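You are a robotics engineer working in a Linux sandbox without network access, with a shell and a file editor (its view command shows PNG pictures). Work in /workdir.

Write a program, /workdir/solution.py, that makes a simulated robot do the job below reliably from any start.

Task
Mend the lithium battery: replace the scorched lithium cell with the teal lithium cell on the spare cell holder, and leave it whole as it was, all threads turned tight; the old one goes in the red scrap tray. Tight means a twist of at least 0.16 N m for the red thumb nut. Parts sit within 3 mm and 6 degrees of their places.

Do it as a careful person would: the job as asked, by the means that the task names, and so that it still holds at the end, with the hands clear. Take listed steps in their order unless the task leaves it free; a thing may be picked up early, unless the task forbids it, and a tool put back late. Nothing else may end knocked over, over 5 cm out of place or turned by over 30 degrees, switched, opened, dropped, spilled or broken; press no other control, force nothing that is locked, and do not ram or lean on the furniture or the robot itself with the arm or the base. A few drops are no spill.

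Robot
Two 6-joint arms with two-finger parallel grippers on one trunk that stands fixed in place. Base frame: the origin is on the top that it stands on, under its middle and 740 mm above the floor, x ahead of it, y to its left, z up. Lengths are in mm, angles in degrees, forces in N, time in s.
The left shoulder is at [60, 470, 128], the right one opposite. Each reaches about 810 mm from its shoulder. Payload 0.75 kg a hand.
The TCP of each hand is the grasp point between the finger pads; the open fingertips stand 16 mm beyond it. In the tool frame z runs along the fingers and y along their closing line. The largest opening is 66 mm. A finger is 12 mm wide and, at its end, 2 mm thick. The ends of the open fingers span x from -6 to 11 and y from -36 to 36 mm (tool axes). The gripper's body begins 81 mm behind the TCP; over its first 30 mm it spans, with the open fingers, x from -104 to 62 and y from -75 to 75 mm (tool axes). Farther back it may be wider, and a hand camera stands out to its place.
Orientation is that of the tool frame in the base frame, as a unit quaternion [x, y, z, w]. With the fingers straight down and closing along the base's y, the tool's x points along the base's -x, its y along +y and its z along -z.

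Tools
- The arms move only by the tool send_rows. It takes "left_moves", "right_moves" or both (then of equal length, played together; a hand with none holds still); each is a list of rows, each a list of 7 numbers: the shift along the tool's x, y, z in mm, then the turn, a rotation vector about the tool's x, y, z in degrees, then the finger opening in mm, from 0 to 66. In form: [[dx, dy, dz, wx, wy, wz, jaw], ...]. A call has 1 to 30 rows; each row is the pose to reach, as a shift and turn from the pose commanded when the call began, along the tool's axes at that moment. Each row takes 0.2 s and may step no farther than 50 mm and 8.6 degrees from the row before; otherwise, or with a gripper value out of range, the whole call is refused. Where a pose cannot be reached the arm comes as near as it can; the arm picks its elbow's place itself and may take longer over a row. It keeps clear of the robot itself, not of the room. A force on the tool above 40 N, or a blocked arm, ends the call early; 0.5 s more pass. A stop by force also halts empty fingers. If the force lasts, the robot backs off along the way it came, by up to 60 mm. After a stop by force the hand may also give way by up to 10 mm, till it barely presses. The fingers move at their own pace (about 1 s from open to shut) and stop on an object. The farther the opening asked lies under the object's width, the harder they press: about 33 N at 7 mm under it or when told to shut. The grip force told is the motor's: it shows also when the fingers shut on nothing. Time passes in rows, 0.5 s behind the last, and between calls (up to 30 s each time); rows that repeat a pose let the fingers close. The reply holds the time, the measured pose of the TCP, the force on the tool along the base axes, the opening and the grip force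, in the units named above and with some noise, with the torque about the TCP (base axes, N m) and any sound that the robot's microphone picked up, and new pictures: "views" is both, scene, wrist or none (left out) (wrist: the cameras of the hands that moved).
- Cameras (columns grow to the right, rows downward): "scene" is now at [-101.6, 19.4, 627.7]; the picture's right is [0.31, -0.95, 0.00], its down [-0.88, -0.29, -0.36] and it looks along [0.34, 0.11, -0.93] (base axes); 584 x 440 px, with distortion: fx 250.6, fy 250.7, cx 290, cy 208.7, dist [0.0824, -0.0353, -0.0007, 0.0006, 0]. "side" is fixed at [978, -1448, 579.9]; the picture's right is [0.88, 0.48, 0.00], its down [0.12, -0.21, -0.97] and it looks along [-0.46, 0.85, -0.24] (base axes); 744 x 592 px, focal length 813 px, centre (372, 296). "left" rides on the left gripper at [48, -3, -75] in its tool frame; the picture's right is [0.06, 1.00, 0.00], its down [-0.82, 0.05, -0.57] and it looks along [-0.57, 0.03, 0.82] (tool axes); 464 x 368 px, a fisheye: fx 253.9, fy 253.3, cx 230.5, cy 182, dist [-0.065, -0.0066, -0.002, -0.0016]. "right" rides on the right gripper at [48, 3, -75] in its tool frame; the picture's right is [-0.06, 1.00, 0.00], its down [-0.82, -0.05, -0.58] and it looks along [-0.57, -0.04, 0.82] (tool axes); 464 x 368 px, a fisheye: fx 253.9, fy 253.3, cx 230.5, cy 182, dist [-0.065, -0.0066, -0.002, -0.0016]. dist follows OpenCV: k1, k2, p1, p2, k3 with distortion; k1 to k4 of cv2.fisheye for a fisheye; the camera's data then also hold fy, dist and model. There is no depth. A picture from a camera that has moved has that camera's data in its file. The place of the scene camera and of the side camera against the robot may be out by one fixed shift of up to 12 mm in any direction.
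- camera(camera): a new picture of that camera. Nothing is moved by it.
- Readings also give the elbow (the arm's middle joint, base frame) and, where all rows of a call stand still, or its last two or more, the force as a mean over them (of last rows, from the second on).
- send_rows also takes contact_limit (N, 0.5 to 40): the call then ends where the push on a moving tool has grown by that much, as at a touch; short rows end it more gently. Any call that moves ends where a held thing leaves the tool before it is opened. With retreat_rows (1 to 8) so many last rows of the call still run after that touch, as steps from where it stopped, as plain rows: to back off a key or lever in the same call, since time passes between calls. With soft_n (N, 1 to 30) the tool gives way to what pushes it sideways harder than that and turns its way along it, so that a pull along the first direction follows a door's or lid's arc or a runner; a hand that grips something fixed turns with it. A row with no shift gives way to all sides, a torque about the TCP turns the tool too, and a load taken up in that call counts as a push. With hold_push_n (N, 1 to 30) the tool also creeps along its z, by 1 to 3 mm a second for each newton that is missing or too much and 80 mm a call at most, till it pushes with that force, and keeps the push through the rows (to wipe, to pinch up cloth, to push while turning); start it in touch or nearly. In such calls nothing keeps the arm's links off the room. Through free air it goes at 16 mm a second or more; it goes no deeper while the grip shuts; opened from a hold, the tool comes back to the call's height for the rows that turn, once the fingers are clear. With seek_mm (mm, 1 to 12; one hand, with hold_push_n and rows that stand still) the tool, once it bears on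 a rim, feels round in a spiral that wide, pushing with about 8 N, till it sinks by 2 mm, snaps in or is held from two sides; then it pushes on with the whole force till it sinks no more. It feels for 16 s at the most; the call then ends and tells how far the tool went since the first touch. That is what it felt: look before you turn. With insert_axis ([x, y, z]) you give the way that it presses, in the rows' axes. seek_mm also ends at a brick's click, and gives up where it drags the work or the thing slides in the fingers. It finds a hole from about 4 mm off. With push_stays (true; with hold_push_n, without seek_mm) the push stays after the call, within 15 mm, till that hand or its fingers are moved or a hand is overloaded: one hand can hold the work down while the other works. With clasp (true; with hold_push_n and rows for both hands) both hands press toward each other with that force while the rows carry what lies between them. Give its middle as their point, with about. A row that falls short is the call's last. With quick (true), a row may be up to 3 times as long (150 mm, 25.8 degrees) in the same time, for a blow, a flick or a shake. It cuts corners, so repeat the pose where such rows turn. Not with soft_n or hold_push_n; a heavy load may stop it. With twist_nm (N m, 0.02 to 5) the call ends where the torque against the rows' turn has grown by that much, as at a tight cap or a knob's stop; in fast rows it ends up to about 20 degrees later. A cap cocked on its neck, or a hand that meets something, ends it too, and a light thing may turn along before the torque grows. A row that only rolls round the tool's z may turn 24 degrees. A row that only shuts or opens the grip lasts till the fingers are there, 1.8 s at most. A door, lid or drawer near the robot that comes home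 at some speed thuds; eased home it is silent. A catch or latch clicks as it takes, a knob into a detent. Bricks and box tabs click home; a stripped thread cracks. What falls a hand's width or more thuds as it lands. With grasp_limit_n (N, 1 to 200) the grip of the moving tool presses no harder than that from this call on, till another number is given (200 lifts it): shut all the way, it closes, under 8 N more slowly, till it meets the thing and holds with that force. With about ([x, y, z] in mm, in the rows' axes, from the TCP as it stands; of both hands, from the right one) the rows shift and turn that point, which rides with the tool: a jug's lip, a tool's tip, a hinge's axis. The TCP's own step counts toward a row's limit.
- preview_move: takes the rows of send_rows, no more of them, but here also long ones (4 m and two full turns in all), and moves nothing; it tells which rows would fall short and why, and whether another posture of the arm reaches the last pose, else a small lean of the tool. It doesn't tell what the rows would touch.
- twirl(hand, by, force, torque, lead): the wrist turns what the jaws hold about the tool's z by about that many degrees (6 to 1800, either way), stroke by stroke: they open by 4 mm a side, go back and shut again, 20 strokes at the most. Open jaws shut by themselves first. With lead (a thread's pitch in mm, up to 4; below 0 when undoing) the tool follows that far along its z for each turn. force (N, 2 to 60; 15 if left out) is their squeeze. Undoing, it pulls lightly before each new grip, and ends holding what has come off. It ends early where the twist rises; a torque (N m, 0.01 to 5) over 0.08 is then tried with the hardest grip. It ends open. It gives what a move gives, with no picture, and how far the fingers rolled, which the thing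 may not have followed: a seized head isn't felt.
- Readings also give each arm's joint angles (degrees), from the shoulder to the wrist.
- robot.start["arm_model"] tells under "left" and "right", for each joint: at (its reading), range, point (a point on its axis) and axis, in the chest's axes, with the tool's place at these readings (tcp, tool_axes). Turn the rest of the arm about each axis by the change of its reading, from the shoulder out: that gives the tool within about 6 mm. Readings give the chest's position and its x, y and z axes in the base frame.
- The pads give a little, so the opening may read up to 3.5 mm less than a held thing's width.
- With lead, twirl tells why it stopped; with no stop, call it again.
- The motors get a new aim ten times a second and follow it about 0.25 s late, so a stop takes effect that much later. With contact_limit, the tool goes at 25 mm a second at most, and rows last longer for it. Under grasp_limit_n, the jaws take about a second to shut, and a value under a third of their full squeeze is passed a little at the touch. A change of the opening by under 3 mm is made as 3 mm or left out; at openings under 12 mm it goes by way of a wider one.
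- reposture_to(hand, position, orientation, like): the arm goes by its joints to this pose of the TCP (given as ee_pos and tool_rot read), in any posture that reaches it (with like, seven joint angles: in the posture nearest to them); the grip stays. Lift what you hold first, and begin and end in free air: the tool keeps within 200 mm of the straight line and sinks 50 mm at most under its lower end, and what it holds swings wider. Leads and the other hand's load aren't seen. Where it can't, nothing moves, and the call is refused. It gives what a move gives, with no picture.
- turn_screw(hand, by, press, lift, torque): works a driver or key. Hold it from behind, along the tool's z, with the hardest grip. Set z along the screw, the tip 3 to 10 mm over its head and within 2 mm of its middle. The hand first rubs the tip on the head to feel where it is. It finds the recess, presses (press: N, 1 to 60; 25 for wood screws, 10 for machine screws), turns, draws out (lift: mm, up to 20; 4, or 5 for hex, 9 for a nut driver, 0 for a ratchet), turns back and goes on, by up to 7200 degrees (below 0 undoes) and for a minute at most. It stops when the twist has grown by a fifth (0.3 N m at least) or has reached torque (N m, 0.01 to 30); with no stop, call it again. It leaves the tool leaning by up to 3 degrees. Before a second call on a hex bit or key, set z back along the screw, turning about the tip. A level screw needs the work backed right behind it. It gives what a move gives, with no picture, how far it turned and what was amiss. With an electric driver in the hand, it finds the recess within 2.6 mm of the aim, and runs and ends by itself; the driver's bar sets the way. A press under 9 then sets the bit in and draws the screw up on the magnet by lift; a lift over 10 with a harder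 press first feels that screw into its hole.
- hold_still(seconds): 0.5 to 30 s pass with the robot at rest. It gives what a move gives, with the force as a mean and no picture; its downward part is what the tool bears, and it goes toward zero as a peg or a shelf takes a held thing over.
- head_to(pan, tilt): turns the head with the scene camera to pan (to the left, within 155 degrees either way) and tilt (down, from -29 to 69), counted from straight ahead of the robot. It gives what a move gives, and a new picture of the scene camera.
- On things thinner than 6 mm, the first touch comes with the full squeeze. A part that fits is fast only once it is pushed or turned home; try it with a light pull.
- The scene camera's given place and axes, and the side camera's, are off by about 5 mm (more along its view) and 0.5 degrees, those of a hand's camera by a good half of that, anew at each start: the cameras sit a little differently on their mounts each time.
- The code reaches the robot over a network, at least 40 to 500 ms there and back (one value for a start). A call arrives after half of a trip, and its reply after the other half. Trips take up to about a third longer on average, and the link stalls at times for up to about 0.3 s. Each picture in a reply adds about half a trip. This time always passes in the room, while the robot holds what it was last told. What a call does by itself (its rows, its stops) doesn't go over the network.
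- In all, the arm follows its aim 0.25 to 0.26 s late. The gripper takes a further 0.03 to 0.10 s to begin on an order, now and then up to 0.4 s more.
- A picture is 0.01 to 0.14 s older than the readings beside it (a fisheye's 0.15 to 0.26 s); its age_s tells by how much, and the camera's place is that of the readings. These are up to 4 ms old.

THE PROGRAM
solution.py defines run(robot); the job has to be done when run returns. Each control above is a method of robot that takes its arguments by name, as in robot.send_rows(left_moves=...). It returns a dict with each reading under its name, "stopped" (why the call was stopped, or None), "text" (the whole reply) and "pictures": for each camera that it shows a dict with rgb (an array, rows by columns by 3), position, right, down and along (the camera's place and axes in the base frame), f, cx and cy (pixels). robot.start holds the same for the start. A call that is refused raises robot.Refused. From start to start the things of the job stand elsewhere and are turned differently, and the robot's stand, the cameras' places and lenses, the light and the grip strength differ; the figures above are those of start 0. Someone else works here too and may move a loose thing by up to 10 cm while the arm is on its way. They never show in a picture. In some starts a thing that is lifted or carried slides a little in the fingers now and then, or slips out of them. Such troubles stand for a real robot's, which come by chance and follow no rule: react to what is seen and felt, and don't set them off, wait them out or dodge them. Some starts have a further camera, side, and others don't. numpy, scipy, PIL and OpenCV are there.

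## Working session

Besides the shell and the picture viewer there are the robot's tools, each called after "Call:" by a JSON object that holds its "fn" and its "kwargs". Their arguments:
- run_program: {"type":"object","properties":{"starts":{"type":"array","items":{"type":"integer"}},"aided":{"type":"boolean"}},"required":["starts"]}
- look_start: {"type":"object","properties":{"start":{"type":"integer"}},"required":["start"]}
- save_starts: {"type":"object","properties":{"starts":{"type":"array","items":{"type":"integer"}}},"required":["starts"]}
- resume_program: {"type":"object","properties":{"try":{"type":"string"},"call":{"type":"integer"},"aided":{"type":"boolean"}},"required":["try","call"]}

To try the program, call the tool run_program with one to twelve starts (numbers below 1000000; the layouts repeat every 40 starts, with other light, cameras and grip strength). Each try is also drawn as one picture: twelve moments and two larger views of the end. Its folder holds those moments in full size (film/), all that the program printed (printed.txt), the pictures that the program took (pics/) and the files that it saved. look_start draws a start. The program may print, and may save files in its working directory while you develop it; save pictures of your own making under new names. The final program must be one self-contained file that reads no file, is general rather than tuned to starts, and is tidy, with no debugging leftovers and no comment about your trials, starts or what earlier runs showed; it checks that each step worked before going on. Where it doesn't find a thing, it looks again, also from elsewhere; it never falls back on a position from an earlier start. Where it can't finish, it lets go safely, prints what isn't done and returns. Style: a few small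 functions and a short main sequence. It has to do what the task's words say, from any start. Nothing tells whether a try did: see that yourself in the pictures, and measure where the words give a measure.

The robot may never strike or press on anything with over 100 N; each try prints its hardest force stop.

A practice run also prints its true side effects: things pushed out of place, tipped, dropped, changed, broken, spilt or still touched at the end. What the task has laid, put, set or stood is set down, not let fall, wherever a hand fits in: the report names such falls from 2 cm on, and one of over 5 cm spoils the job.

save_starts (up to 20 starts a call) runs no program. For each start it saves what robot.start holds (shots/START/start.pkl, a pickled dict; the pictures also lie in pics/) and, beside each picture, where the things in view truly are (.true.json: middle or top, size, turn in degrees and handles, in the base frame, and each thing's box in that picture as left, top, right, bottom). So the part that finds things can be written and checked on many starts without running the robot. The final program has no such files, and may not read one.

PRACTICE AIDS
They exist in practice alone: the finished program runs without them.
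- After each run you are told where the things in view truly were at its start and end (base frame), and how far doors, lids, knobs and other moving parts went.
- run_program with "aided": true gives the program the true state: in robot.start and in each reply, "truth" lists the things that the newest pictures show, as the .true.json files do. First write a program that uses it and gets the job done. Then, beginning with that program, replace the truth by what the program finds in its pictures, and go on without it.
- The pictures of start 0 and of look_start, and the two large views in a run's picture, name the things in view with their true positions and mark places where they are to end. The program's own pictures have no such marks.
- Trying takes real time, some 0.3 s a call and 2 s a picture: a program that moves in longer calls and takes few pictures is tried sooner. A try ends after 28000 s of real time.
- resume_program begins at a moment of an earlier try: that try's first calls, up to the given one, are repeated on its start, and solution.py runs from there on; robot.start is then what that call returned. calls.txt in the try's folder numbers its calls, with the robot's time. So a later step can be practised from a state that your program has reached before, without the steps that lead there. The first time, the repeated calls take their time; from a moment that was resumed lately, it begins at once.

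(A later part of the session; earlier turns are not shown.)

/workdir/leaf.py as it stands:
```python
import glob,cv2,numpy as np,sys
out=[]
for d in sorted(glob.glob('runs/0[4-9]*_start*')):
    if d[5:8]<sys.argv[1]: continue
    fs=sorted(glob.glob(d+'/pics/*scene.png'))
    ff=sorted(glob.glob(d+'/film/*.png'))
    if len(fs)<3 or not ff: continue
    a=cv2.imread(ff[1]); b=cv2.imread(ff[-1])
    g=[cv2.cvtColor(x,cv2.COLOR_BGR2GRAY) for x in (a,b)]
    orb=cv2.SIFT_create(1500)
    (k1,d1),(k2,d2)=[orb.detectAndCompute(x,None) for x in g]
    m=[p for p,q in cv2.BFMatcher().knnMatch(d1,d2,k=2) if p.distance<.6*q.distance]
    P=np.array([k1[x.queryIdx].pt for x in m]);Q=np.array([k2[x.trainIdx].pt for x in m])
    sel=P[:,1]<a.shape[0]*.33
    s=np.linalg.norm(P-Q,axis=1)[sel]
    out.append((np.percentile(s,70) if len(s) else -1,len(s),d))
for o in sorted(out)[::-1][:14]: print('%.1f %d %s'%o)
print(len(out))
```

View /workdir/runs/070_start1175/film.png

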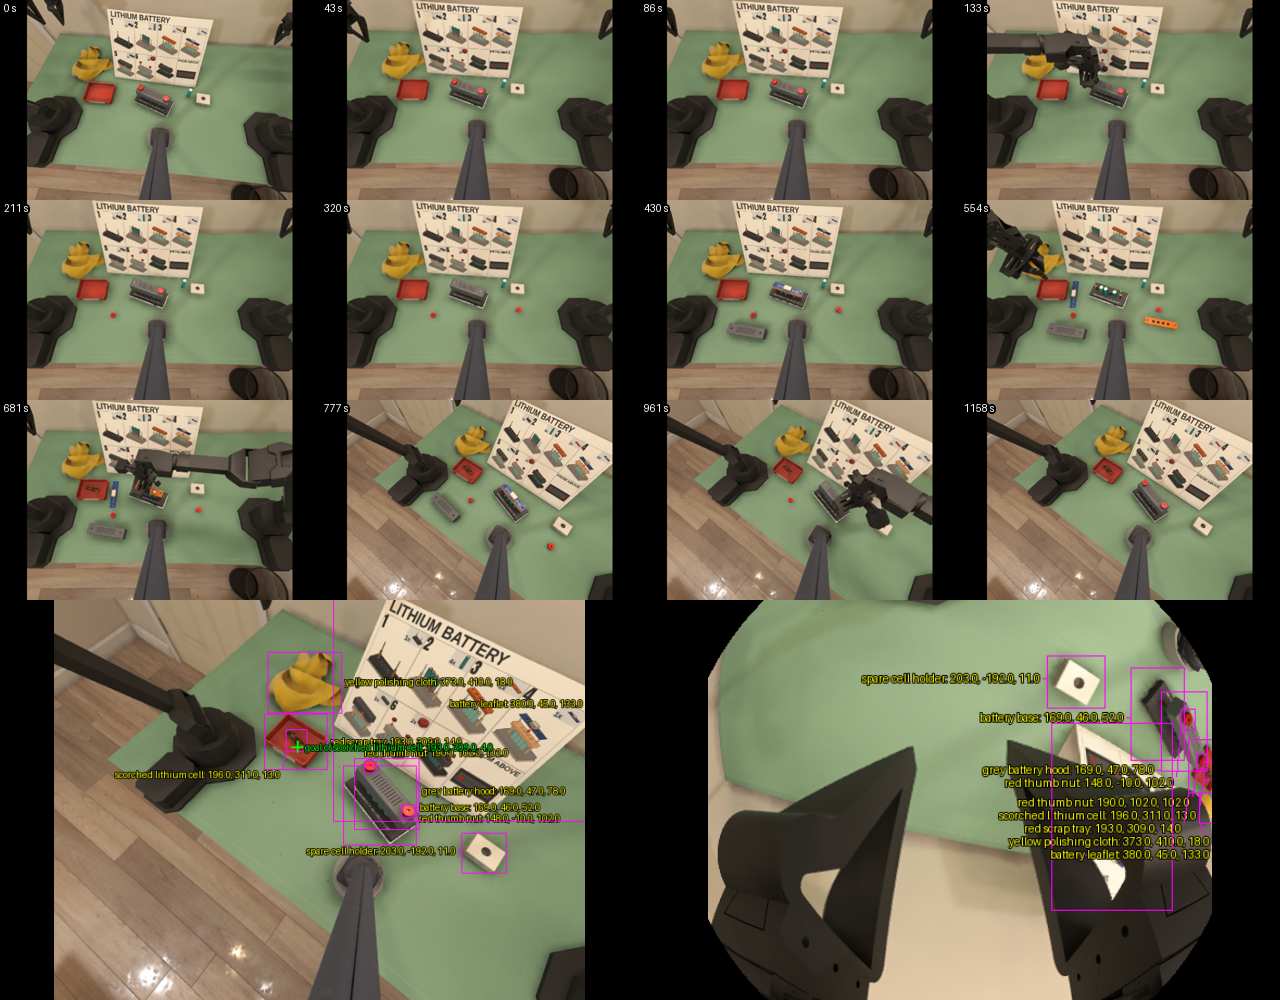

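Call:
{"fn": "run_program", "kwargs": {"starts": [1240,1241,1242,1243,1244,1245,1246,1247,1248,1249,1250,1251]}}

```text
start 1240: the program ran to its end; ended at 1193 s after 495 calls; force stops 0; side effects: none; picture: runs/071_start1240/film.png
truly, at the start (base frame, mm): battery base middle [139.0, 150.0, 52.0], turned 68.0 degrees; teal lithium cell middle [128.0, 121.0, 41.0], turned 68.0 degrees; teal lithium cell middle [136.0, 140.0, 41.0], turned 68.0 degrees; teal lithium cell middle [-43.0, 235.0, 33.0], turned 146.0 degrees; teal lithium cell middle [151.0, 179.0, 41.0], turned 68.0 degrees; grey battery hood middle [139.0, 150.0, 78.0], turned 68.0 degrees; red thumb nut middle [117.0, 95.0, 102.0], turned 68.0 degrees; red thumb nut middle [162.0, 206.0, 102.0], turned 68.0 degrees; scorched lithium cell middle [143.0, 160.0, 41.0], turned 68.0 degrees; red scrap tray top [8.0, -198.0, 4.0], turned 88.0 degrees; spare cell holder middle [0.0, 270.0, 11.0], turned 90.0 degrees
truly, at the end (base frame, mm): battery base middle [125.0, 157.0, 52.0], turned 73.0 degrees; teal lithium cell middle [116.0, 127.0, 41.0], turned 73.0 degrees; teal lithium cell middle [122.0, 147.0, 41.0], turned 73.0 degrees; teal lithium cell middle [128.0, 167.0, 41.0], turned 128.0 degrees; teal lithium cell middle [134.0, 187.0, 41.0], turned 73.0 degrees; grey battery hood middle [126.0, 157.0, 78.0], turned 73.0 degrees; red thumb nut middle [108.0, 100.0, 102.0], turned 160.0 degrees; red thumb nut middle [142.0, 214.0, 102.0], turned 51.0 degrees; scorched lithium cell middle [8.0, -201.0, 13.0], turned 102.0 degrees; red scrap tray top [8.0, -198.0, 4.0], turned 88.0 degrees; spare cell holder middle [0.0, 270.0, 11.0], turned 90.0 degrees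; red scrap tray middle [8.0, -198.0, 14.0], turned 88.0 degrees
The battery is mended.

start 1241: the program ran to its end; ended at 1213 s after 496 calls; force stops 0; side effects: none; picture: runs/071_start1241/film.png
truly, at the start (base frame, mm): battery base middle [266.0, -79.0, 52.0], turned -112.0 degrees; teal lithium cell middle [278.0, -49.0, 41.0], turned -112.0 degrees; teal lithium cell middle [270.0, -69.0, 41.0], turned -112.0 degrees; teal lithium cell middle [233.0, -273.0, 33.0], turned 140.0 degrees; teal lithium cell middle [255.0, -108.0, 41.0], turned -112.0 degrees; grey battery hood middle [266.0, -79.0, 78.0], turned -112.0 degrees; red thumb nut middle [288.0, -23.0, 102.0], turned -112.0 degrees; red thumb nut middle [244.0, -135.0, 102.0], turned -112.0 degrees; scorched lithium cell middle [262.0, -89.0, 41.0], turned -112.0 degrees; red scrap tray top [241.0, 162.0, 4.0], turned -81.0 degrees; battery leaflet middle [459.0, -59.0, 133.0], turned -88.0 degrees; red scrap tray middle [241.0, 162.0, 14.0], turned -81.0 degrees; spare cell holder middle [293.0, -240.0, 11.0], turned -96.0 degrees; yellow polishing cloth middle [423.0, 310.0, 18.0], its own corners [[497.0, 290.0, 1.0], [512.0, 374.0, 7.0], [339.0, 287.0, 1.0], [414.0, 184.0, 1.0]], 29% lying open
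truly, at the end (base frame, mm): battery base middle [260.0, -81.0, 52.0], turned -118.0 degrees; teal lithium cell middle [275.0, -53.0, 41.0], turned -119.0 degrees; teal lithium cell middle [265.0, -72.0, 41.0], turned -119.0 degrees; teal lithium cell middle [255.0, -90.0, 41.0], turned 150.0 degrees; teal lithium cell middle [245.0, -109.0, 41.0], turned -118.0 degrees; orange cell spacer middle [260.0, -81.0, 70.0], turned -119.0 degrees; blue contact board middle [261.0, -81.0, 82.0], turned -119.0 degrees; grey battery hood middle [261.0, -81.0, 78.0], turned -118.0 degrees; red thumb nut middle [289.0, -28.0, 102.0], turned -175.0 degrees; red thumb nut middle [231.0, -134.0, 102.0], turned 87.0 degrees; scorched lithium cell middle [273.0, 164.0, 13.0], turned -1.0 degrees; red scrap tray top [241.0, 162.0, 4.0], turned -81.0 degrees; spare cell holder middle [293.0, -240.0, 11.0], turned -96.0 degrees; yellow polishing cloth middle [423.0, 310.0, 18.0], its own corners [[497.0, 290.0, 1.0], [512.0, 374.0, 7.0], [339.0, 287.0, 1.0], [414.0, 184.0, 1.0]], 29% lying open; red scrap tray middle [241.0, 162.0, 14.0], turned -81.0 degrees
The battery is mended.

start 1242: the program ran to its end; ended at 1176 s after 486 calls; force stops 0; side effects: none; picture: runs/071_start1242/film.png
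truly, at the start (base frame, mm): battery base middle [164.0, 17.0, 52.0], turned -137.0 degrees; teal lithium cell middle [187.0, 38.0, 41.0], turned -137.0 degrees; teal lithium cell middle [172.0, 24.0, 41.0], turned -137.0 degrees; teal lithium cell middle [229.0, -263.0, 37.0], turned -94.0 degrees; teal lithium cell middle [141.0, -5.0, 41.0], turned -137.0 degrees; grey battery hood middle [164.0, 17.0, 78.0], turned -137.0 degrees; red thumb nut middle [208.0, 58.0, 102.0], turned -137.0 degrees; red thumb nut middle [120.0, -24.0, 102.0], turned -137.0 degrees; scorched lithium cell middle [156.0, 10.0, 41.0], turned -137.0 degrees; red scrap tray top [194.0, 197.0, 4.0], turned -93.0 degrees; battery leaflet middle [393.0, -133.0, 133.0], turned -93.0 degrees; yellow polishing cloth middle [373.0, 310.0, 18.0], its own corners [[447.0, 290.0, 1.0], [462.0, 374.0, 7.0], [289.0, 287.0, 1.0], [364.0, 184.0, 1.0]], 29% lying open; red scrap tray middle [194.0, 197.0, 14.0], turned -93.0 degrees; spare cell holder middle [229.0, -263.0, 11.0], turned -94.0 degrees
truly, at the end (base frame, mm): battery base middle [165.0, 18.0, 52.0], turned -135.0 degrees; teal lithium cell middle [187.0, 40.0, 41.0], turned -135.0 degrees; teal lithium cell middle [173.0, 26.0, 41.0], turned -135.0 degrees; teal lithium cell middle [158.0, 10.0, 41.0], turned 129.0 degrees; teal lithium cell middle [143.0, -4.0, 41.0], turned -135.0 degrees; grey battery hood middle [165.0, 18.0, 78.0], turned -135.0 degrees; red thumb nut middle [207.0, 61.0, 102.0], turned -159.0 degrees; red thumb nut middle [123.0, -25.0, 102.0], turned -98.0 degrees; scorched lithium cell middle [199.0, 197.0, 13.0], turned 117.0 degrees; red scrap tray top [195.0, 197.0, 4.0], turned -93.0 degrees;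 spare cell holder middle [229.0, -263.0, 11.0], turned -94.0 degrees; yellow polishing cloth middle [373.0, 310.0, 18.0], its own corners [[447.0, 290.0, 1.0], [462.0, 374.0, 7.0], [289.0, 287.0, 1.0], [364.0, 184.0, 1.0]], 29% lying open; red scrap tray middle [195.0, 197.0, 14.0], turned -93.0 degrees; battery leaflet middle [393.0, -133.0, 133.0], turned -93.0 degrees
Trouble: the hood is not where it was
The battery is mended.

start 1243: the program ran to its end; ended at 1096 s after 460 calls; force stops 0; side effects: none; picture: runs/071_start1243/film.png
truly, at the start (base frame, mm): battery base middle [188.0, -25.0, 52.0], turned -49.0 degrees; teal lithium cell middle [168.0, -1.0, 41.0], turned -49.0 degrees; teal lithium cell middle [181.0, -17.0, 41.0], turned -49.0 degrees; teal lithium cell middle [243.0, -268.0, 33.0], turned -115.0 degrees; teal lithium cell middle [209.0, -48.0, 41.0], turned -49.0 degrees; grey battery hood middle [188.0, -25.0, 78.0], turned -49.0 degrees; red thumb nut middle [149.0, 20.0, 102.0], turned -49.0 degrees; red thumb nut middle [228.0, -70.0, 102.0], turned -49.0 degrees; scorched lithium cell middle [195.0, -33.0, 41.0], turned -49.0 degrees; red scrap tray top [261.0, 230.0, 4.0], turned -80.0 degrees; battery leaflet middle [433.0, -78.0, 133.0], turned -97.0 degrees; spare cell holder middle [268.0, -192.0, 11.0], turned -97.0 degrees; red scrap tray middle [261.0, 230.0, 14.0], turned -80.0 degrees; yellow polishing cloth middle [423.0, 360.0, 18.0], its own corners [[497.0, 340.0, 1.0], [512.0, 424.0, 7.0], [339.0, 338.0, 1.0], [414.0, 235.0, 1.0]], 29% lying open
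truly, at the end (base frame, mm): battery base middle [184.0, -24.0, 52.0], turned -54.0 degrees; teal lithium cell middle [165.0, 2.0, 41.0], turned -54.0 degrees; teal lithium cell middle [178.0, -15.0, 41.0], turned -54.0 degrees; teal lithium cell middle [190.0, -32.0, 41.0], turned -69.0 degrees; teal lithium cell middle [202.0, -49.0, 41.0], turned -54.0 degrees; grey battery hood middle [184.0, -23.0, 78.0], turned -54.0 degrees; red thumb nut middle [149.0, 25.0, 102.0], turned -136.0 degrees; red thumb nut middle [219.0, -72.0, 102.0], turned -104.0 degrees; scorched lithium cell middle [264.0, 236.0, 13.0], turned -4.0 degrees; red scrap tray top [261.0, 230.0, 4.0], turned -80.0 degrees; red scrap tray middle [261.0, 230.0, 14.0], turned -80.0 degrees; yellow polishing cloth middle [423.0, 360.0, 18.0], its own corners [[497.0, 340.0, 1.0], [512.0, 424.0, 7.0], [339.0, 338.0, 1.0], [414.0, 235.0, 1.0]], 29% lying open; spare cell holder middle [268.0, -192.0, 11.0], turned -97.0 degrees; battery leaflet middle [433.0, -78.0, 133.0], turned -97.0 degrees
The battery is mended.

start 1244: the program ran to its end; ended at 1116 s after 473 calls; force stops 0; side effects: none; picture: runs/071_start1244/film.png
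truly, at the start (base frame, mm): battery base middle [236.0, -120.0, 52.0], turned -124.0 degrees; teal lithium cell middle [253.0, -93.0, 41.0], turned -124.0 degrees; teal lithium cell middle [242.0, -111.0, 41.0], turned -124.0 degrees; teal lithium cell middle [188.0, -240.0, 33.0], turned -177.0 degrees; teal lithium cell middle [218.0, -146.0, 41.0], turned -124.0 degrees; grey battery hood middle [236.0, -120.0, 78.0], turned -124.0 degrees; red thumb nut middle [269.0, -70.0, 102.0], turned -124.0 degrees; red thumb nut middle [202.0, -169.0, 102.0], turned -124.0 degrees; scorched lithium cell middle [230.0, -128.0, 41.0], turned -124.0 degrees; red scrap tray top [196.0, 200.0, 4.0], turned -86.0 degrees; battery leaflet middle [463.0, -55.0, 133.0], turned -89.0 degrees; red scrap tray middle [196.0, 200.0, 14.0], turned -86.0 degrees; spare cell holder middle [228.0, -309.0, 11.0], turned -97.0 degrees; yellow polishing cloth middle [373.0, 310.0, 18.0], its own corners [[447.0, 290.0, 1.0], [462.0, 374.0, 7.0], [289.0, 287.0, 1.0], [364.0, 184.0, 1.0]], 29% lying open
truly, at the end (base frame, mm): battery base middle [233.0, -119.0, 52.0], turned -126.0 degrees; teal lithium cell middle [252.0, -94.0, 41.0], turned -126.0 degrees; teal lithium cell middle [240.0, -111.0, 41.0], turned -126.0 degrees; teal lithium cell middle [227.0, -128.0, 41.0], turned -180.0 degrees; teal lithium cell middle [215.0, -145.0, 41.0], turned -126.0 degrees; orange cell spacer middle [234.0, -119.0, 70.0], turned -127.0 degrees; blue contact board middle [234.0, -119.0, 82.0], turned -126.0 degrees; grey battery hood middle [234.0, -119.0, 78.0], turned -126.0 degrees; red thumb nut middle [269.0, -71.0, 102.0], turned 82.0 degrees; red thumb nut middle [198.0, -168.0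, 102.0], turned 112.0 degrees; scorched lithium cell middle [172.0, 186.0, 13.0], turned 30.0 degrees; red scrap tray top [196.0, 200.0, 4.0], turned -86.0 degrees; spare cell holder middle [228.0, -309.0, 11.0], turned -97.0 degrees; yellow polishing cloth middle [373.0, 310.0, 18.0], its own corners [[447.0, 290.0, 1.0], [462.0, 374.0, 7.0], [289.0, 287.0, 1.0], [364.0, 184.0, 1.0]], 29% lying open; red scrap tray middle [196.0, 200.0, 14.0], turned -86.0 degrees
The battery is mended.

start 1245: the program ran to its end; ended at 1120 s after 490 calls; force stops 0; side effects: none; picture: runs/071_start1245/film.png
truly, at the start (base frame, mm): battery base middle [270.0, 138.0, 52.0], turned -74.0 degrees; teal lithium cell middle [262.0, 168.0, 41.0], turned -74.0 degrees; teal lithium cell middle [267.0, 148.0, 41.0], turned -74.0 degrees; teal lithium cell middle [337.0, -74.0, 33.0], turned -15.0 degrees; teal lithium cell middle [279.0, 108.0, 41.0], turned -74.0 degrees; grey battery hood middle [270.0, 138.0, 78.0], turned -74.0 degrees; red thumb nut middle [254.0, 196.0, 102.0], turned -74.0 degrees; red thumb nut middle [286.0, 80.0, 102.0], turned -74.0 degrees; scorched lithium cell middle [273.0, 128.0, 41.0], turned -74.0 degrees; red scrap tray top [249.0, 348.0, 4.0], turned -78.0 degrees; red scrap tray middle [249.0, 348.0, 14.0], turned -78.0 degrees; yellow polishing cloth middle [423.0, 460.0, 18.0], its own corners [[497.0, 440.0, 1.0], [512.0, 524.0, 7.0], [339.0, 437.0, 1.0], [414.0, 334.0, 1.0]], 29% lying open; spare cell holder middle [280.0, -140.0, 11.0], turned -106.0 degrees; battery leaflet middle [490.0, 42.0, 133.0], turned -94.0 degrees
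truly, at the end (base frame, mm): battery base middle [267.0, 146.0, 52.0], turned -77.0 degrees; teal lithium cell middle [259.0, 177.0, 41.0], turned -77.0 degrees; teal lithium cell middle [264.0, 156.0, 41.0], turned -78.0 degrees; teal lithium cell middle [269.0, 136.0, 41.0], turned -51.0 degrees; teal lithium cell middle [274.0, 116.0, 41.0], turned -77.0 degrees; grey battery hood middle [267.0, 146.0, 78.0], turned -77.0 degrees; red thumb nut middle [253.0, 205.0, 102.0], turned -94.0 degrees; red thumb nut middle [280.0, 88.0, 102.0], turned -119.0 degrees; scorched lithium cell middle [257.0, 357.0, 13.0], turned 132.0 degrees; red scrap tray top [249.0, 348.0, 4.0], turned -78.0 degrees; red scrap tray middle [249.0, 348.0, 14.0], turned -78.0 degrees; yellow polishing cloth middle [423.0, 460.0, 18.0], its own corners [[497.0, 440.0, 1.0], [512.0, 524.0, 7.0], [339.0, 437.0, 1.0], [414.0, 334.0, 1.0]], 29% lying open; spare cell holder middle [280.0, -140.0, 11.0], turned -106.0 degrees
The battery is mended.

start 1246: the program ran to its end; ended at 1066 s after 448 calls; force stops 0; side effects: none; picture: runs/071_start1246/film.png
truly, at the start (base frame, mm): battery base middle [201.0, 75.0, 52.0], turned -65.0 degrees; teal lithium cell middle [188.0, 104.0, 41.0], turned -65.0 degrees; teal lithium cell middle [197.0, 85.0, 41.0], turned -65.0 degrees; teal lithium cell middle [218.0, -169.0, 33.0], turned 142.0 degrees; teal lithium cell middle [215.0, 47.0, 41.0], turned -65.0 degrees; grey battery hood middle [201.0, 75.0, 78.0], turned -65.0 degrees; red thumb nut middle [176.0, 129.0, 102.0], turned -65.0 degrees; red thumb nut middle [227.0, 21.0, 102.0], turned -65.0 degrees; scorched lithium cell middle [206.0, 66.0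, 41.0], turned -65.0 degrees; red scrap tray top [210.0, 366.0, 4.0], turned -94.0 degrees; yellow polishing cloth middle [373.0, 460.0, 18.0], its own corners [[447.0, 440.0, 1.0], [462.0, 524.0, 7.0], [289.0, 437.0, 1.0], [364.0, 334.0, 1.0]], 29% lying open; red scrap tray middle [210.0, 366.0, 14.0], turned -94.0 degrees
truly, at the end (base frame, mm): battery base middle [203.0, 78.0, 52.0], turned -69.0 degrees; teal lithium cell middle [191.0, 108.0, 41.0], turned -69.0 degrees; teal lithium cell middle [199.0, 88.0, 41.0], turned -69.0 degrees; teal lithium cell middle [207.0, 69.0, 41.0], turned 173.0 degrees; teal lithium cell middle [214.0, 49.0, 41.0], turned -69.0 degrees; grey battery hood middle [202.0, 78.0, 78.0], turned -69.0 degrees; red thumb nut middle [181.0, 134.0, 102.0], turned -109.0 degrees; red thumb nut middle [224.0, 22.0, 102.0], turned -97.0 degrees; scorched lithium cell middle [210.0, 372.0, 13.0], turned 11.0 degrees; red scrap tray top [210.0, 366.0, 4.0], turned -94.0 degrees; red scrap tray middle [210.0, 366.0, 14.0], turned -94.0 degrees; yellow polishing cloth middle [373.0, 460.0, 18.0], its own corners [[447.0, 440.0, 1.0], [462.0, 524.0, 7.0], [289.0, 437.0, 1.0], [364.0, 334.0, 1.0]], 29% lying open; spare cell holder middle [225.0, -77.0, 11.0], turned -93.0 degrees
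The battery is mended.

start 1247: the program ran to its end; ended at 1145 s after 491 calls; force stops 0; side effects: none; picture: runs/071_start1247/film.png
truly, at the start (base frame, mm): battery base middle [184.0, 53.0, 52.0], turned -125.0 degrees; teal lithium cell middle [202.0, 78.0, 41.0], turned -125.0 degrees; teal lithium cell middle [190.0, 61.0, 41.0], turned -125.0 degrees; teal lithium cell middle [252.0, -259.0, 37.0], turned -100.0 degrees; teal lithium cell middle [166.0, 27.0, 41.0], turned -125.0 degrees; grey battery hood middle [184.0, 53.0, 78.0], turned -125.0 degrees; red thumb nut middle [218.0, 102.0, 102.0], turned -125.0 degrees; red thumb nut middle [150.0, 3.0, 102.0], turned -125.0 degrees; scorched lithium cell middle [178.0, 44.0, 41.0], turned -125.0 degrees; red scrap tray top [240.0, 270.0, 4.0], turned -90.0 degrees; battery leaflet middle [432.0, 8.0, 133.0], turned -85.0 degrees; yellow polishing cloth middle [423.0, 360.0, 18.0], its own corners [[497.0, 340.0, 1.0], [512.0, 424.0, 7.0], [339.0, 338.0, 1.0], [414.0, 235.0, 1.0]], 29% lying open; spare cell holder middle [252.0, -259.0, 11.0], turned -100.0 degrees; red scrap tray middle [240.0, 270.0, 14.0], turned -90.0 degrees
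truly, at the end (base frame, mm): battery base middle [187.0, 51.0, 52.0], turned -127.0 degrees; teal lithium cell middle [206.0, 76.0, 41.0], turned -128.0 degrees; teal lithium cell middle [194.0, 59.0, 41.0], turned -128.0 degrees; teal lithium cell middle [181.0, 42.0, 41.0], turned -101.0 degrees; teal lithium cell middle [168.0, 26.0, 41.0], turned -127.0 degrees; grey battery hood middle [188.0, 51.0, 78.0], turned -127.0 degrees; red thumb nut middle [223.0, 99.0, 102.0], turned -123.0 degrees; red thumb nut middle [151.0, 3.0, 102.0], turned 78.0 degrees; scorched lithium cell middle [239.0, 267.0, 13.0], turned 150.0 degrees; red scrap tray top [240.0, 270.0, 4.0], turned -90.0 degrees; spare cell holder middle [252.0, -259.0, 11.0], turned -100.0 degrees; red scrap tray middle [240.0, 270.0, 14.0], turned -90.0 degrees; yellow polishing cloth middle [423.0, 360.0, 18.0], its own corners [[497.0, 340.0, 1.0], [512.0, 424.0, 7.0], [339.0, 338.0, 1.0], [414.0, 235.0, 1.0]], 29% lying open
Trouble: the spacer is not where it was
The battery is mended.

start 1248: the program ran to its end; ended at 1257 s after 467 calls; force stops 0; side effects: none; picture: runs/071_start1248/film.png
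truly, at the start (base frame, mm): battery base middle [229.0, 29.0, 52.0], turned -49.0 degrees; teal lithium cell middle [209.0, 52.0, 41.0], turned -49.0 degrees; teal lithium cell middle [223.0, 37.0, 41.0], turned -49.0 degrees; teal lithium cell middle [162.0, -230.0, 33.0], turned -143.0 degrees; teal lithium cell middle [250.0, 5.0, 41.0], turned -49.0 degrees; grey battery hood middle [229.0, 29.0, 78.0], turned -49.0 degrees; red thumb nut middle [190.0, 74.0, 102.0], turned -49.0 degrees; red thumb nut middle [269.0, -16.0, 102.0], turned -49.0 degrees; scorched lithium cell middle [236.0, 21.0, 41.0], turned -49.0 degrees; red scrap tray top [195.0, 208.0, 4.0], turned -92.0 degrees; battery leaflet middle [453.0, -51.0, 133.0], turned -89.0 degrees; yellow polishing cloth middle [373.0, 310.0, 18.0], its own corners [[447.0, 290.0, 1.0], [462.0, 374.0, 7.0], [289.0, 287.0, 1.0], [364.0, 184.0, 1.0]], 29% lying open; red scrap tray middle [195.0, 208.0, 14.0], turned -92.0 degrees; spare cell holder middle [225.0, -256.0, 11.0], turned -115.0 degrees
truly, at the end (base frame, mm): battery base middle [223.0, 29.0, 52.0], turned -55.0 degrees; teal lithium cell middle [204.0, 55.0, 41.0], turned -55.0 degrees; teal lithium cell middle [217.0, 38.0, 41.0], turned -55.0 degrees; teal lithium cell middle [229.0, 21.0, 41.0], turned -78.0 degrees; teal lithium cell middle [241.0, 3.0, 41.0], turned -55.0 degrees; grey battery hood middle [223.0, 30.0, 77.0], turned -55.0 degrees; red thumb nut middle [188.0, 78.0, 102.0], turned -171.0 degrees; red thumb nut middle [257.0, -20.0, 102.0], turned 176.0 degrees; scorched lithium cell middle [199.0, 209.0, 13.0], turned -61.0 degrees; red scrap tray top [195.0, 208.0, 4.0], turned -92.0 degrees; spare cell holder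 middle [225.0, -256.0, 11.0], turned -115.0 degrees; yellow polishing cloth middle [373.0, 310.0, 18.0], its own corners [[447.0, 290.0, 1.0], [462.0, 374.0, 7.0], [289.0, 287.0, 1.0], [364.0, 184.0, 1.0]], 29% lying open; red scrap tray middle [195.0, 208.0, 14.0], turned -92.0 degrees
The battery is mended.

start 1249: the program ran to its end; ended at 1195 s after 499 calls; force stops 0; side effects: none; picture: runs/071_start1249/film.png
truly, at the start (base frame, mm): battery base middle [257.0, 90.0, 52.0], turned -43.0 degrees; teal lithium cell middle [234.0, 111.0, 41.0], turned -43.0 degrees; teal lithium cell middle [250.0, 97.0, 41.0], turned -43.0 degrees; teal lithium cell middle [211.0, -175.0, 33.0], turned 108.0 degrees; teal lithium cell middle [280.0, 68.0, 41.0], turned -43.0 degrees; grey battery hood middle [257.0, 89.0, 78.0], turned -43.0 degrees; red thumb nut middle [214.0, 130.0, 102.0], turned -43.0 degrees; red thumb nut middle [301.0, 49.0, 102.0], turned -43.0 degrees; scorched lithium cell middle [265.0, 82.0, 41.0], turned -43.0 degrees; red scrap tray top [271.0, 272.0, 4.0], turned -88.0 degrees; red scrap tray middle [271.0, 272.0, 14.0], turned -88.0 degrees; yellow polishing cloth middle [423.0, 410.0, 18.0], its own corners [[497.0, 390.0, 1.0], [512.0, 474.0, 7.0], [339.0, 387.0, 1.0], [414.0, 284.0, 1.0]], 29% lying open; battery leaflet middle [473.0, 42.0, 133.0], turned -94.0 degrees; spare cell holder middle [264.0, -125.0, 11.0], turned -92.0 degrees
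truly, at the end (base frame, mm): battery base middle [253.0, 97.0, 52.0], turned -48.0 degrees; teal lithium cell middle [231.0, 120.0, 41.0], turned -48.0 degrees; teal lithium cell middle [246.0, 104.0, 41.0], turned -48.0 degrees; teal lithium cell middle [260.0, 89.0, 41.0], turned 81.0 degrees; teal lithium cell middle [274.0, 73.0, 41.0], turned -48.0 degrees; grey battery hood middle [252.0, 96.0, 78.0], turned -48.0 degrees; red thumb nut middle [212.0, 141.0, 102.0], turned -67.0 degrees; red thumb nut middle [293.0, 52.0, 102.0], turned -28.0 degrees; scorched lithium cell middle [272.0, 227.0, 13.0], turned 108.0 degrees; red scrap tray top [270.0, 272.0, 4.0], turned -88.0 degrees; red scrap tray middle [270.0, 272.0, 14.0], turned -88.0 degrees; yellow polishing cloth middle [423.0, 410.0, 18.0], its own corners [[497.0, 390.0, 1.0], [512.0, 474.0, 7.0], [339.0, 387.0, 1.0], [414.0, 284.0, 1.0]], 29% lying open; spare cell holder middle [264.0, -125.0, 11.0], turned -92.0 degrees
The battery is mended.

start 1250: the program ran to its end; ended at 1446 s after 556 calls; force stops 0; side effects: none; picture: runs/071_start1250/film.png
truly, at the start (base frame, mm): battery base middle [240.0, -50.0, 52.0], turned -57.0 degrees; teal lithium cell middle [223.0, -24.0, 41.0], turned -57.0 degrees; teal lithium cell middle [235.0, -42.0, 41.0], turned -57.0 degrees; teal lithium cell middle [223.0, -314.0, 9.0], turned 178.0 degrees; teal lithium cell middle [258.0, -77.0, 41.0], turned -57.0 degrees; grey battery hood middle [240.0, -50.0, 78.0], turned -57.0 degrees; red thumb nut middle [207.0, 0.0, 102.0], turned -57.0 degrees; red thumb nut middle [273.0, -101.0, 102.0], turned -57.0 degrees; scorched lithium cell middle [246.0, -59.0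, 41.0], turned -57.0 degrees; red scrap tray top [191.0, 199.0, 4.0], turned -109.0 degrees; battery leaflet middle [445.0, -133.0, 133.0], turned -93.0 degrees; spare cell holder middle [220.0, -241.0, 11.0], turned -91.0 degrees; red scrap tray middle [191.0, 199.0, 14.0], turned -109.0 degrees; yellow polishing cloth middle [373.0, 310.0, 18.0], its own corners [[447.0, 290.0, 1.0], [462.0, 374.0, 7.0], [289.0, 288.0, 1.0], [364.0, 185.0, 1.0]], 29% lying open
truly, at the end (base frame, mm): battery base middle [231.0, -51.0, 52.0], turned -64.0 degrees; teal lithium cell middle [217.0, -23.0, 41.0], turned -64.0 degrees; teal lithium cell middle [226.0, -42.0, 41.0], turned -64.0 degrees; teal lithium cell middle [235.0, -61.0, 41.0], turned 43.0 degrees; teal lithium cell middle [245.0, -80.0, 41.0], turned -64.0 degrees; grey battery hood middle [231.0, -51.0, 78.0], turned -64.0 degrees; red thumb nut middle [205.0, 3.0, 102.0], turned -85.0 degrees; red thumb nut middle [257.0, -105.0, 102.0], turned -109.0 degrees; scorched lithium cell middle [201.0, 200.0, 13.0], turned 116.0 degrees; red scrap tray top [191.0, 199.0, 4.0], turned -109.0 degrees; spare cell holder middle [220.0, -241.0, 11.0], turned -91.0 degrees; yellow polishing cloth middle [373.0, 310.0, 18.0], its own corners [[447.0, 290.0, 1.0], [462.0, 374.0, 7.0], [289.0, 288.0, 1.0], [364.0, 185.0, 1.0]], 29% lying open; red scrap tray middle [191.0, 199.0, 14.0], turned -109.0 degrees; battery leaflet middle [445.0, -133.0, 133.0], turned -93.0 degrees
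The battery is mended.

start 1251: the program ran to its end; ended at 1085 s after 460 calls; force stops 0; side effects: none; picture: runs/071_start1251/film.png
truly, at the start (base frame, mm): battery base middle [177.0, 66.0, 52.0], turned -143.0 degrees; teal lithium cell middle [203.0, 84.0, 41.0], turned -143.0 degrees; teal lithium cell middle [186.0, 72.0, 41.0], turned -143.0 degrees; teal lithium cell middle [207.0, -78.0, 33.0], turned 175.0 degrees; teal lithium cell middle [152.0, 47.0, 41.0], turned -143.0 degrees; grey battery hood middle [177.0, 66.0, 78.0], turned -143.0 degrees; red thumb nut middle [225.0, 102.0, 102.0], turned -143.0 degrees; red thumb nut middle [129.0, 30.0, 102.0], turned -143.0 degrees; scorched lithium cell middle [169.0, 59.0, 41.0], turned -143.0 degrees; red scrap tray top [274.0, 335.0, 4.0], turned -104.0 degrees; red scrap tray middle [274.0, 335.0, 14.0], turned -104.0 degrees; yellow polishing cloth middle [423.0, 460.0, 18.0], its own corners [[497.0, 440.0, 1.0], [512.0, 524.0, 7.0], [339.0, 437.0, 1.0], [414.0, 334.0, 1.0]], 29% lying open; spare cell holder middle [259.0, -151.0, 11.0], turned -86.0 degrees
truly, at the end (base frame, mm): battery base middle [182.0, 76.0, 52.0], turned -146.0 degrees; teal lithium cell middle [208.0, 94.0, 41.0], turned -146.0 degrees; teal lithium cell middle [191.0, 82.0, 41.0], turned -146.0 degrees; teal lithium cell middle [173.0, 70.0, 41.0], turned 99.0 degrees; teal lithium cell middle [156.0, 59.0, 41.0], turned -146.0 degrees; grey battery hood middle [183.0, 76.0, 78.0], turned -146.0 degrees; red thumb nut middle [232.0, 109.0, 102.0], turned 150.0 degrees; red thumb nut middle [132.0, 43.0, 102.0], turned 175.0 degrees; scorched lithium cell middle [283.0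, 337.0, 13.0], turned 152.0 degrees; red scrap tray top [274.0, 335.0, 4.0], turned -104.0 degrees; red scrap tray middle [274.0, 335.0, 14.0], turned -104.0 degrees; yellow polishing cloth middle [423.0, 460.0, 18.0], its own corners [[497.0, 440.0, 1.0], [512.0, 524.0, 7.0], [339.0, 437.0, 1.0], [414.0, 334.0, 1.0]], 29% lying open; spare cell holder middle [259.0, -151.0, 11.0], turned -86.0 degrees
The battery is mended.
```

```bash
cd /workdir; python3 leaf.py 071; cmp solution.py runs/071_start1250/solution.py && echo same; cat runs/071_start12*/printed.txt | sort | uniq -c; head -c 600 runs/071_start1250/calls.txt; echo; tail -25 runs/071_start1250/calls.txt | cut -c1-200; grep -n "def tighten" -A32 solution.py
```

```text
165.1 41 runs/071_start1242
1.5 61 runs/071_start1240
0.7 34 runs/071_start1245
0.6 45 runs/071_start1243
0.5 115 runs/071_start1241
0.4 165 runs/071_start1244
0.4 73 runs/071_start1249
0.4 69 runs/071_start1248
0.4 60 runs/071_start1250
0.4 159 runs/071_start1251
0.4 68 runs/071_start1247
0.3 138 runs/071_start1246
12
same
     12 The battery is mended.
      1 Trouble: the hood is not where it was
      1 Trouble: the spacer is not where it was
1 3.5 s send_rows
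2 6.7 s send_rows
3 8.2 s head_to
4 11.3 s head_to
5 12.8 s send_rows
6 18.1 s send_rows
7 20.5 s send_rows
8 21.6 s send_rows
9 28.0 s send_rows
10 29.2 s send_rows
11 33.7 s send_rows
12 34.9 s send_rows
13 41.2 s send_rows
14 42.4 s send_rows
15 47.1 s send_rows
16 48.2 s send_rows
17 50.8 s send_rows
18 56.1 s send_rows
19 57.6 s send_rows
20 61.6 s send_rows
21 64.4 s send_rows
22 65.5 s send_rows
23 72.1 s send_rows
24 73.2 s send_rows
25 77.1 s send_rows
26 78.3 s send_rows
27 83.7 s send_rows
28 84.8 s send_rows
29 89.2 s send_rows
30 90.4 s send_rows
31 96.0 s send_r
532 1377.7 s send_rows
533 1383.9 s send_rows
534 1388.4 s send_rows
535 1390.5 s send_rows
536 1396.7 s send_rows
537 1401.4 s send_rows
538 1403.4 s send_rows
539 1405.5 s send_rows
540 1411.6 s send_rows
541 1416.2 s send_rows
542 1418.2 s send_rows
543 1420.0 s send_rows
544 1421.4 s send_rows
545 1422.7 s send_rows
546 1424.3 s send_rows
547 1425.8 s send_rows
548 1427.3 s send_rows
549 1428.9 s send_rows
550 1430.6 s send_rows
551 1432.1 s send_rows
552 1433.5 s send_rows
553 1434.8 s send_rows
554 1437.2 s send_rows
555 1438.5 s send_rows
556 1446.1 s send_rows
601:    def tighten(self, drag):
602-        """Grips and turns in small steps; gives the twist, less the drag, that two of them reached."""
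603-        self.grip(0)
604-        twists, width = [0, 0], self.width
605-        self.rows([[0, 0, PRESS, 0, 0, 0]] * 2)
606-        while sorted(twists)[-2] < 1.55 * TIGHT and len(twists) < 13 and self.roll(7, 0) and self.width > width - 1.3:
607-            twists.append(self.twist() - drag)
608-        self.rows([[0, 0, -PRESS, 0, 0, 0]] * 2)
609-        return sorted(twists)[-2]
610-
611-    def move(self, goal, within=4, stride=30):
612-        """Goes to the goal and corrects until the tool is that near."""
613-        for allowance in (0, 0, 0, 0, 0, 2.5):
614-            if not self.step(goal, stride):
615-                break
616-            if norm(gap(goal, self.T) * [1, 1, .6, .7, .7, 1]) < within + allowance:
617-                return
618-        raise Trouble('the %s hand does not get to %s' % (self.side, goal[:3, 3].round()))
619-
620-    def bend_elbow(self):
621-        """Folds a stretched arm by its joints, since rows can stick there."""
622-        T = self.nominal(self.q + [0, -17, 30, 0, -13, 0])
623-        place, turn = T[:3, 3].tolist(), Rotation.from_matrix(T[:3, :3]).as_quat().tolist()
624-        angles = list(self.reply[self.side + '_joint angles'])
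625-        self.read(self.robot.reposture_to(hand=self.side, position=place, orientation=turn, like=angles))
626-        self.command = T
627-
628-    def over(self, T):
629-        """The upright pose above T in which the hand and its load clear the battery and the mast."""
630-        height = max(T[2, 3], CLEARANCE + (self.held.grip if self.held else 20))
631-        place = T[:2, 3] * max(130 / norm(T[:2, 3]), 1)
632-        outward = bearing(place - self.shoulder)
633-        yaw = outward + np.clip(wrap(yaw_of(T) - outward), -163, 163)
```

View /workdir/runs/071_start1250/film.png

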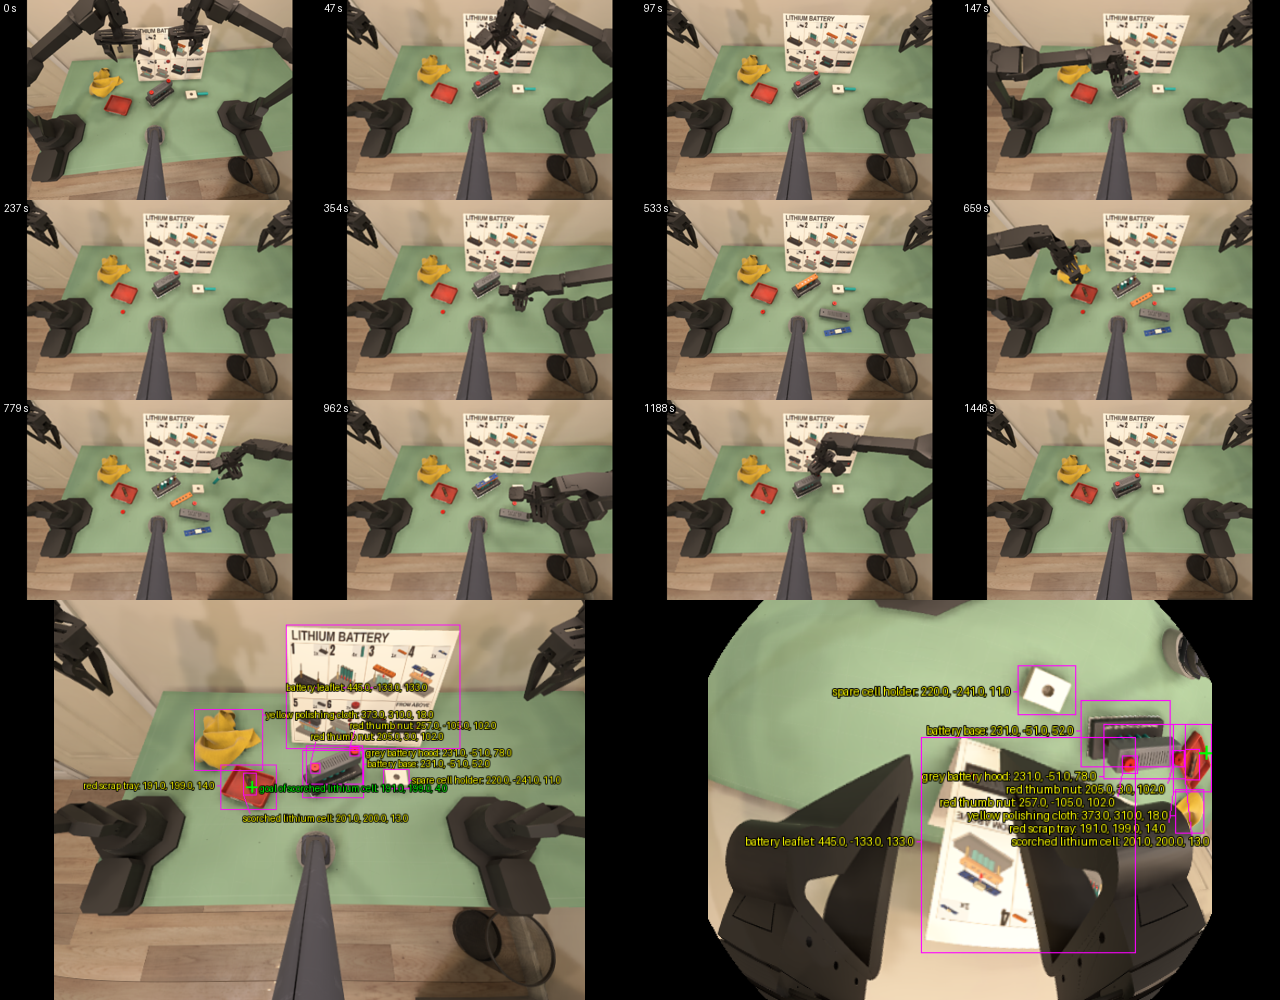

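```bash
cd /workdir; grep -n '#\|print(' solution.py | cut -c1-150; echo; grep -n -i 'trial\|earlier\|debug\|start [0-9]\|runs\b\|sleep' solution.py | cut -c1-150; echo; head -22 solution.py; echo ...; tail -48 solution.py
```

```text
13:# ---------------------------------------------------------------- poses (4 x 4, mm and degrees)
91:# ---------------------------------------------------------------- pictures and shapes
304:# ---------------------------------------------------------------- the shapes of the things
320:# ---------------------------------------------------------------- the bench from above
410:# ---------------------------------------------------------------- the arms
413:PRESS = 6  # Aiming this far below a gripped nut keeps the light battery from turning along.
695:# ---------------------------------------------------------------- the things of the job
873:            # The hood's slots look alike, so a fit may be off by one or two of them.
962:# ---------------------------------------------------------------- handling
1019:            # The board can cling to the hood's sleeves; it comes loose slowly and has to do so on the posts.
1203:    # ------------------------------------------------------------ steps
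1296:                lost.least_match *= .85  # It was there after all, so it shows poorly in this light.
1308:                print('Trouble:', error)
1335:    print('Not done: ' + ', '.join(step[0] for step in todo) if todo else 'The battery is mended.')

1189:        """Runs the nut at T down in long strokes and, once it is snug, tightens it in the middle of the pads."""

"""Replaces the scorched cell of a lithium battery with the spare one.

The things are found by fitting their shapes to the pictures. The nuts, hood, board and spacer are taken off and put
down on free places, the cells are exchanged, and the battery is built up again and its nuts are turned tight.
Lengths are in mm, angles in degrees and torques in N m.
"""
import cv2
import numpy as np
from scipy.optimize import least_squares
from scipy.spatial.transform import Rotation


# ---------------------------------------------------------------- poses (4 x 4, mm and degrees)

def pose(place=(0, 0, 0), turn=(0, 0, 0)):
    T = np.eye(4)
    T[:3, :3] = cv2.Rodrigues(np.radians(np.array(turn, float)))[0]
    T[:3, 3] = place
    return T


def flat(x=0, y=0, z=0, yaw=0):
...
            if not arm.held and arm.T[2, 3] < 200:
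                arm.grip(min(arm.width + 18, 66))
                arm.step(arm.within_reach(raised(arm.T, 45)), 10)
        self.free_hands()
        if lost:
            before = lost.T
            self.search(lost)
            if before is not None and norm(gap(lost.T, before)[:3]) < 10:
                lost.least_match *= .85  # It was there after all, so it shows poorly in this light.

    def attempt(self, step, *arguments):
        """Does a step, trying again from the state that a failure leaves; tells whether it worked."""
        trouble = None
        for _ in range(5):
            try:
                if trouble:
                    self.recover(getattr(trouble, 'thing', None))
                step(*arguments)
                return True
            except (Trouble, self.robot.Refused) as error:
                print('Trouble:', error)
                trouble = error
        return False

    def free_hands(self):
        """Sets down whatever is held, and takes the hands away."""
        for arm in self.arms:
            if arm.held:
                self.survey()
                self.park(arm)
        self.clear_away()


def steps(job):
    return ([('find the things', job.prepare)]
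            + [('take off the ' + part.name, job.remove, part) for part in job.nuts + job.layers[::-1]]
            + [('find the scorched cell', job.pick_out), ('put it into the tray', job.scrap)]
            + [('fit the ' + part.name, job.refit, part) for part in [job.spare] + job.layers]
            + [('fasten the nut', job.fasten, nut) for nut in job.nuts[::-1]])


def run(robot):
    job = Job(robot)
    todo = steps(job)
    while todo and job.attempt(*todo[0][1:]):
        todo.pop(0)
    job.attempt(job.free_hands)
    print('Not done: ' + ', '.join(step[0] for step in todo) if todo else 'The battery is mended.')
```

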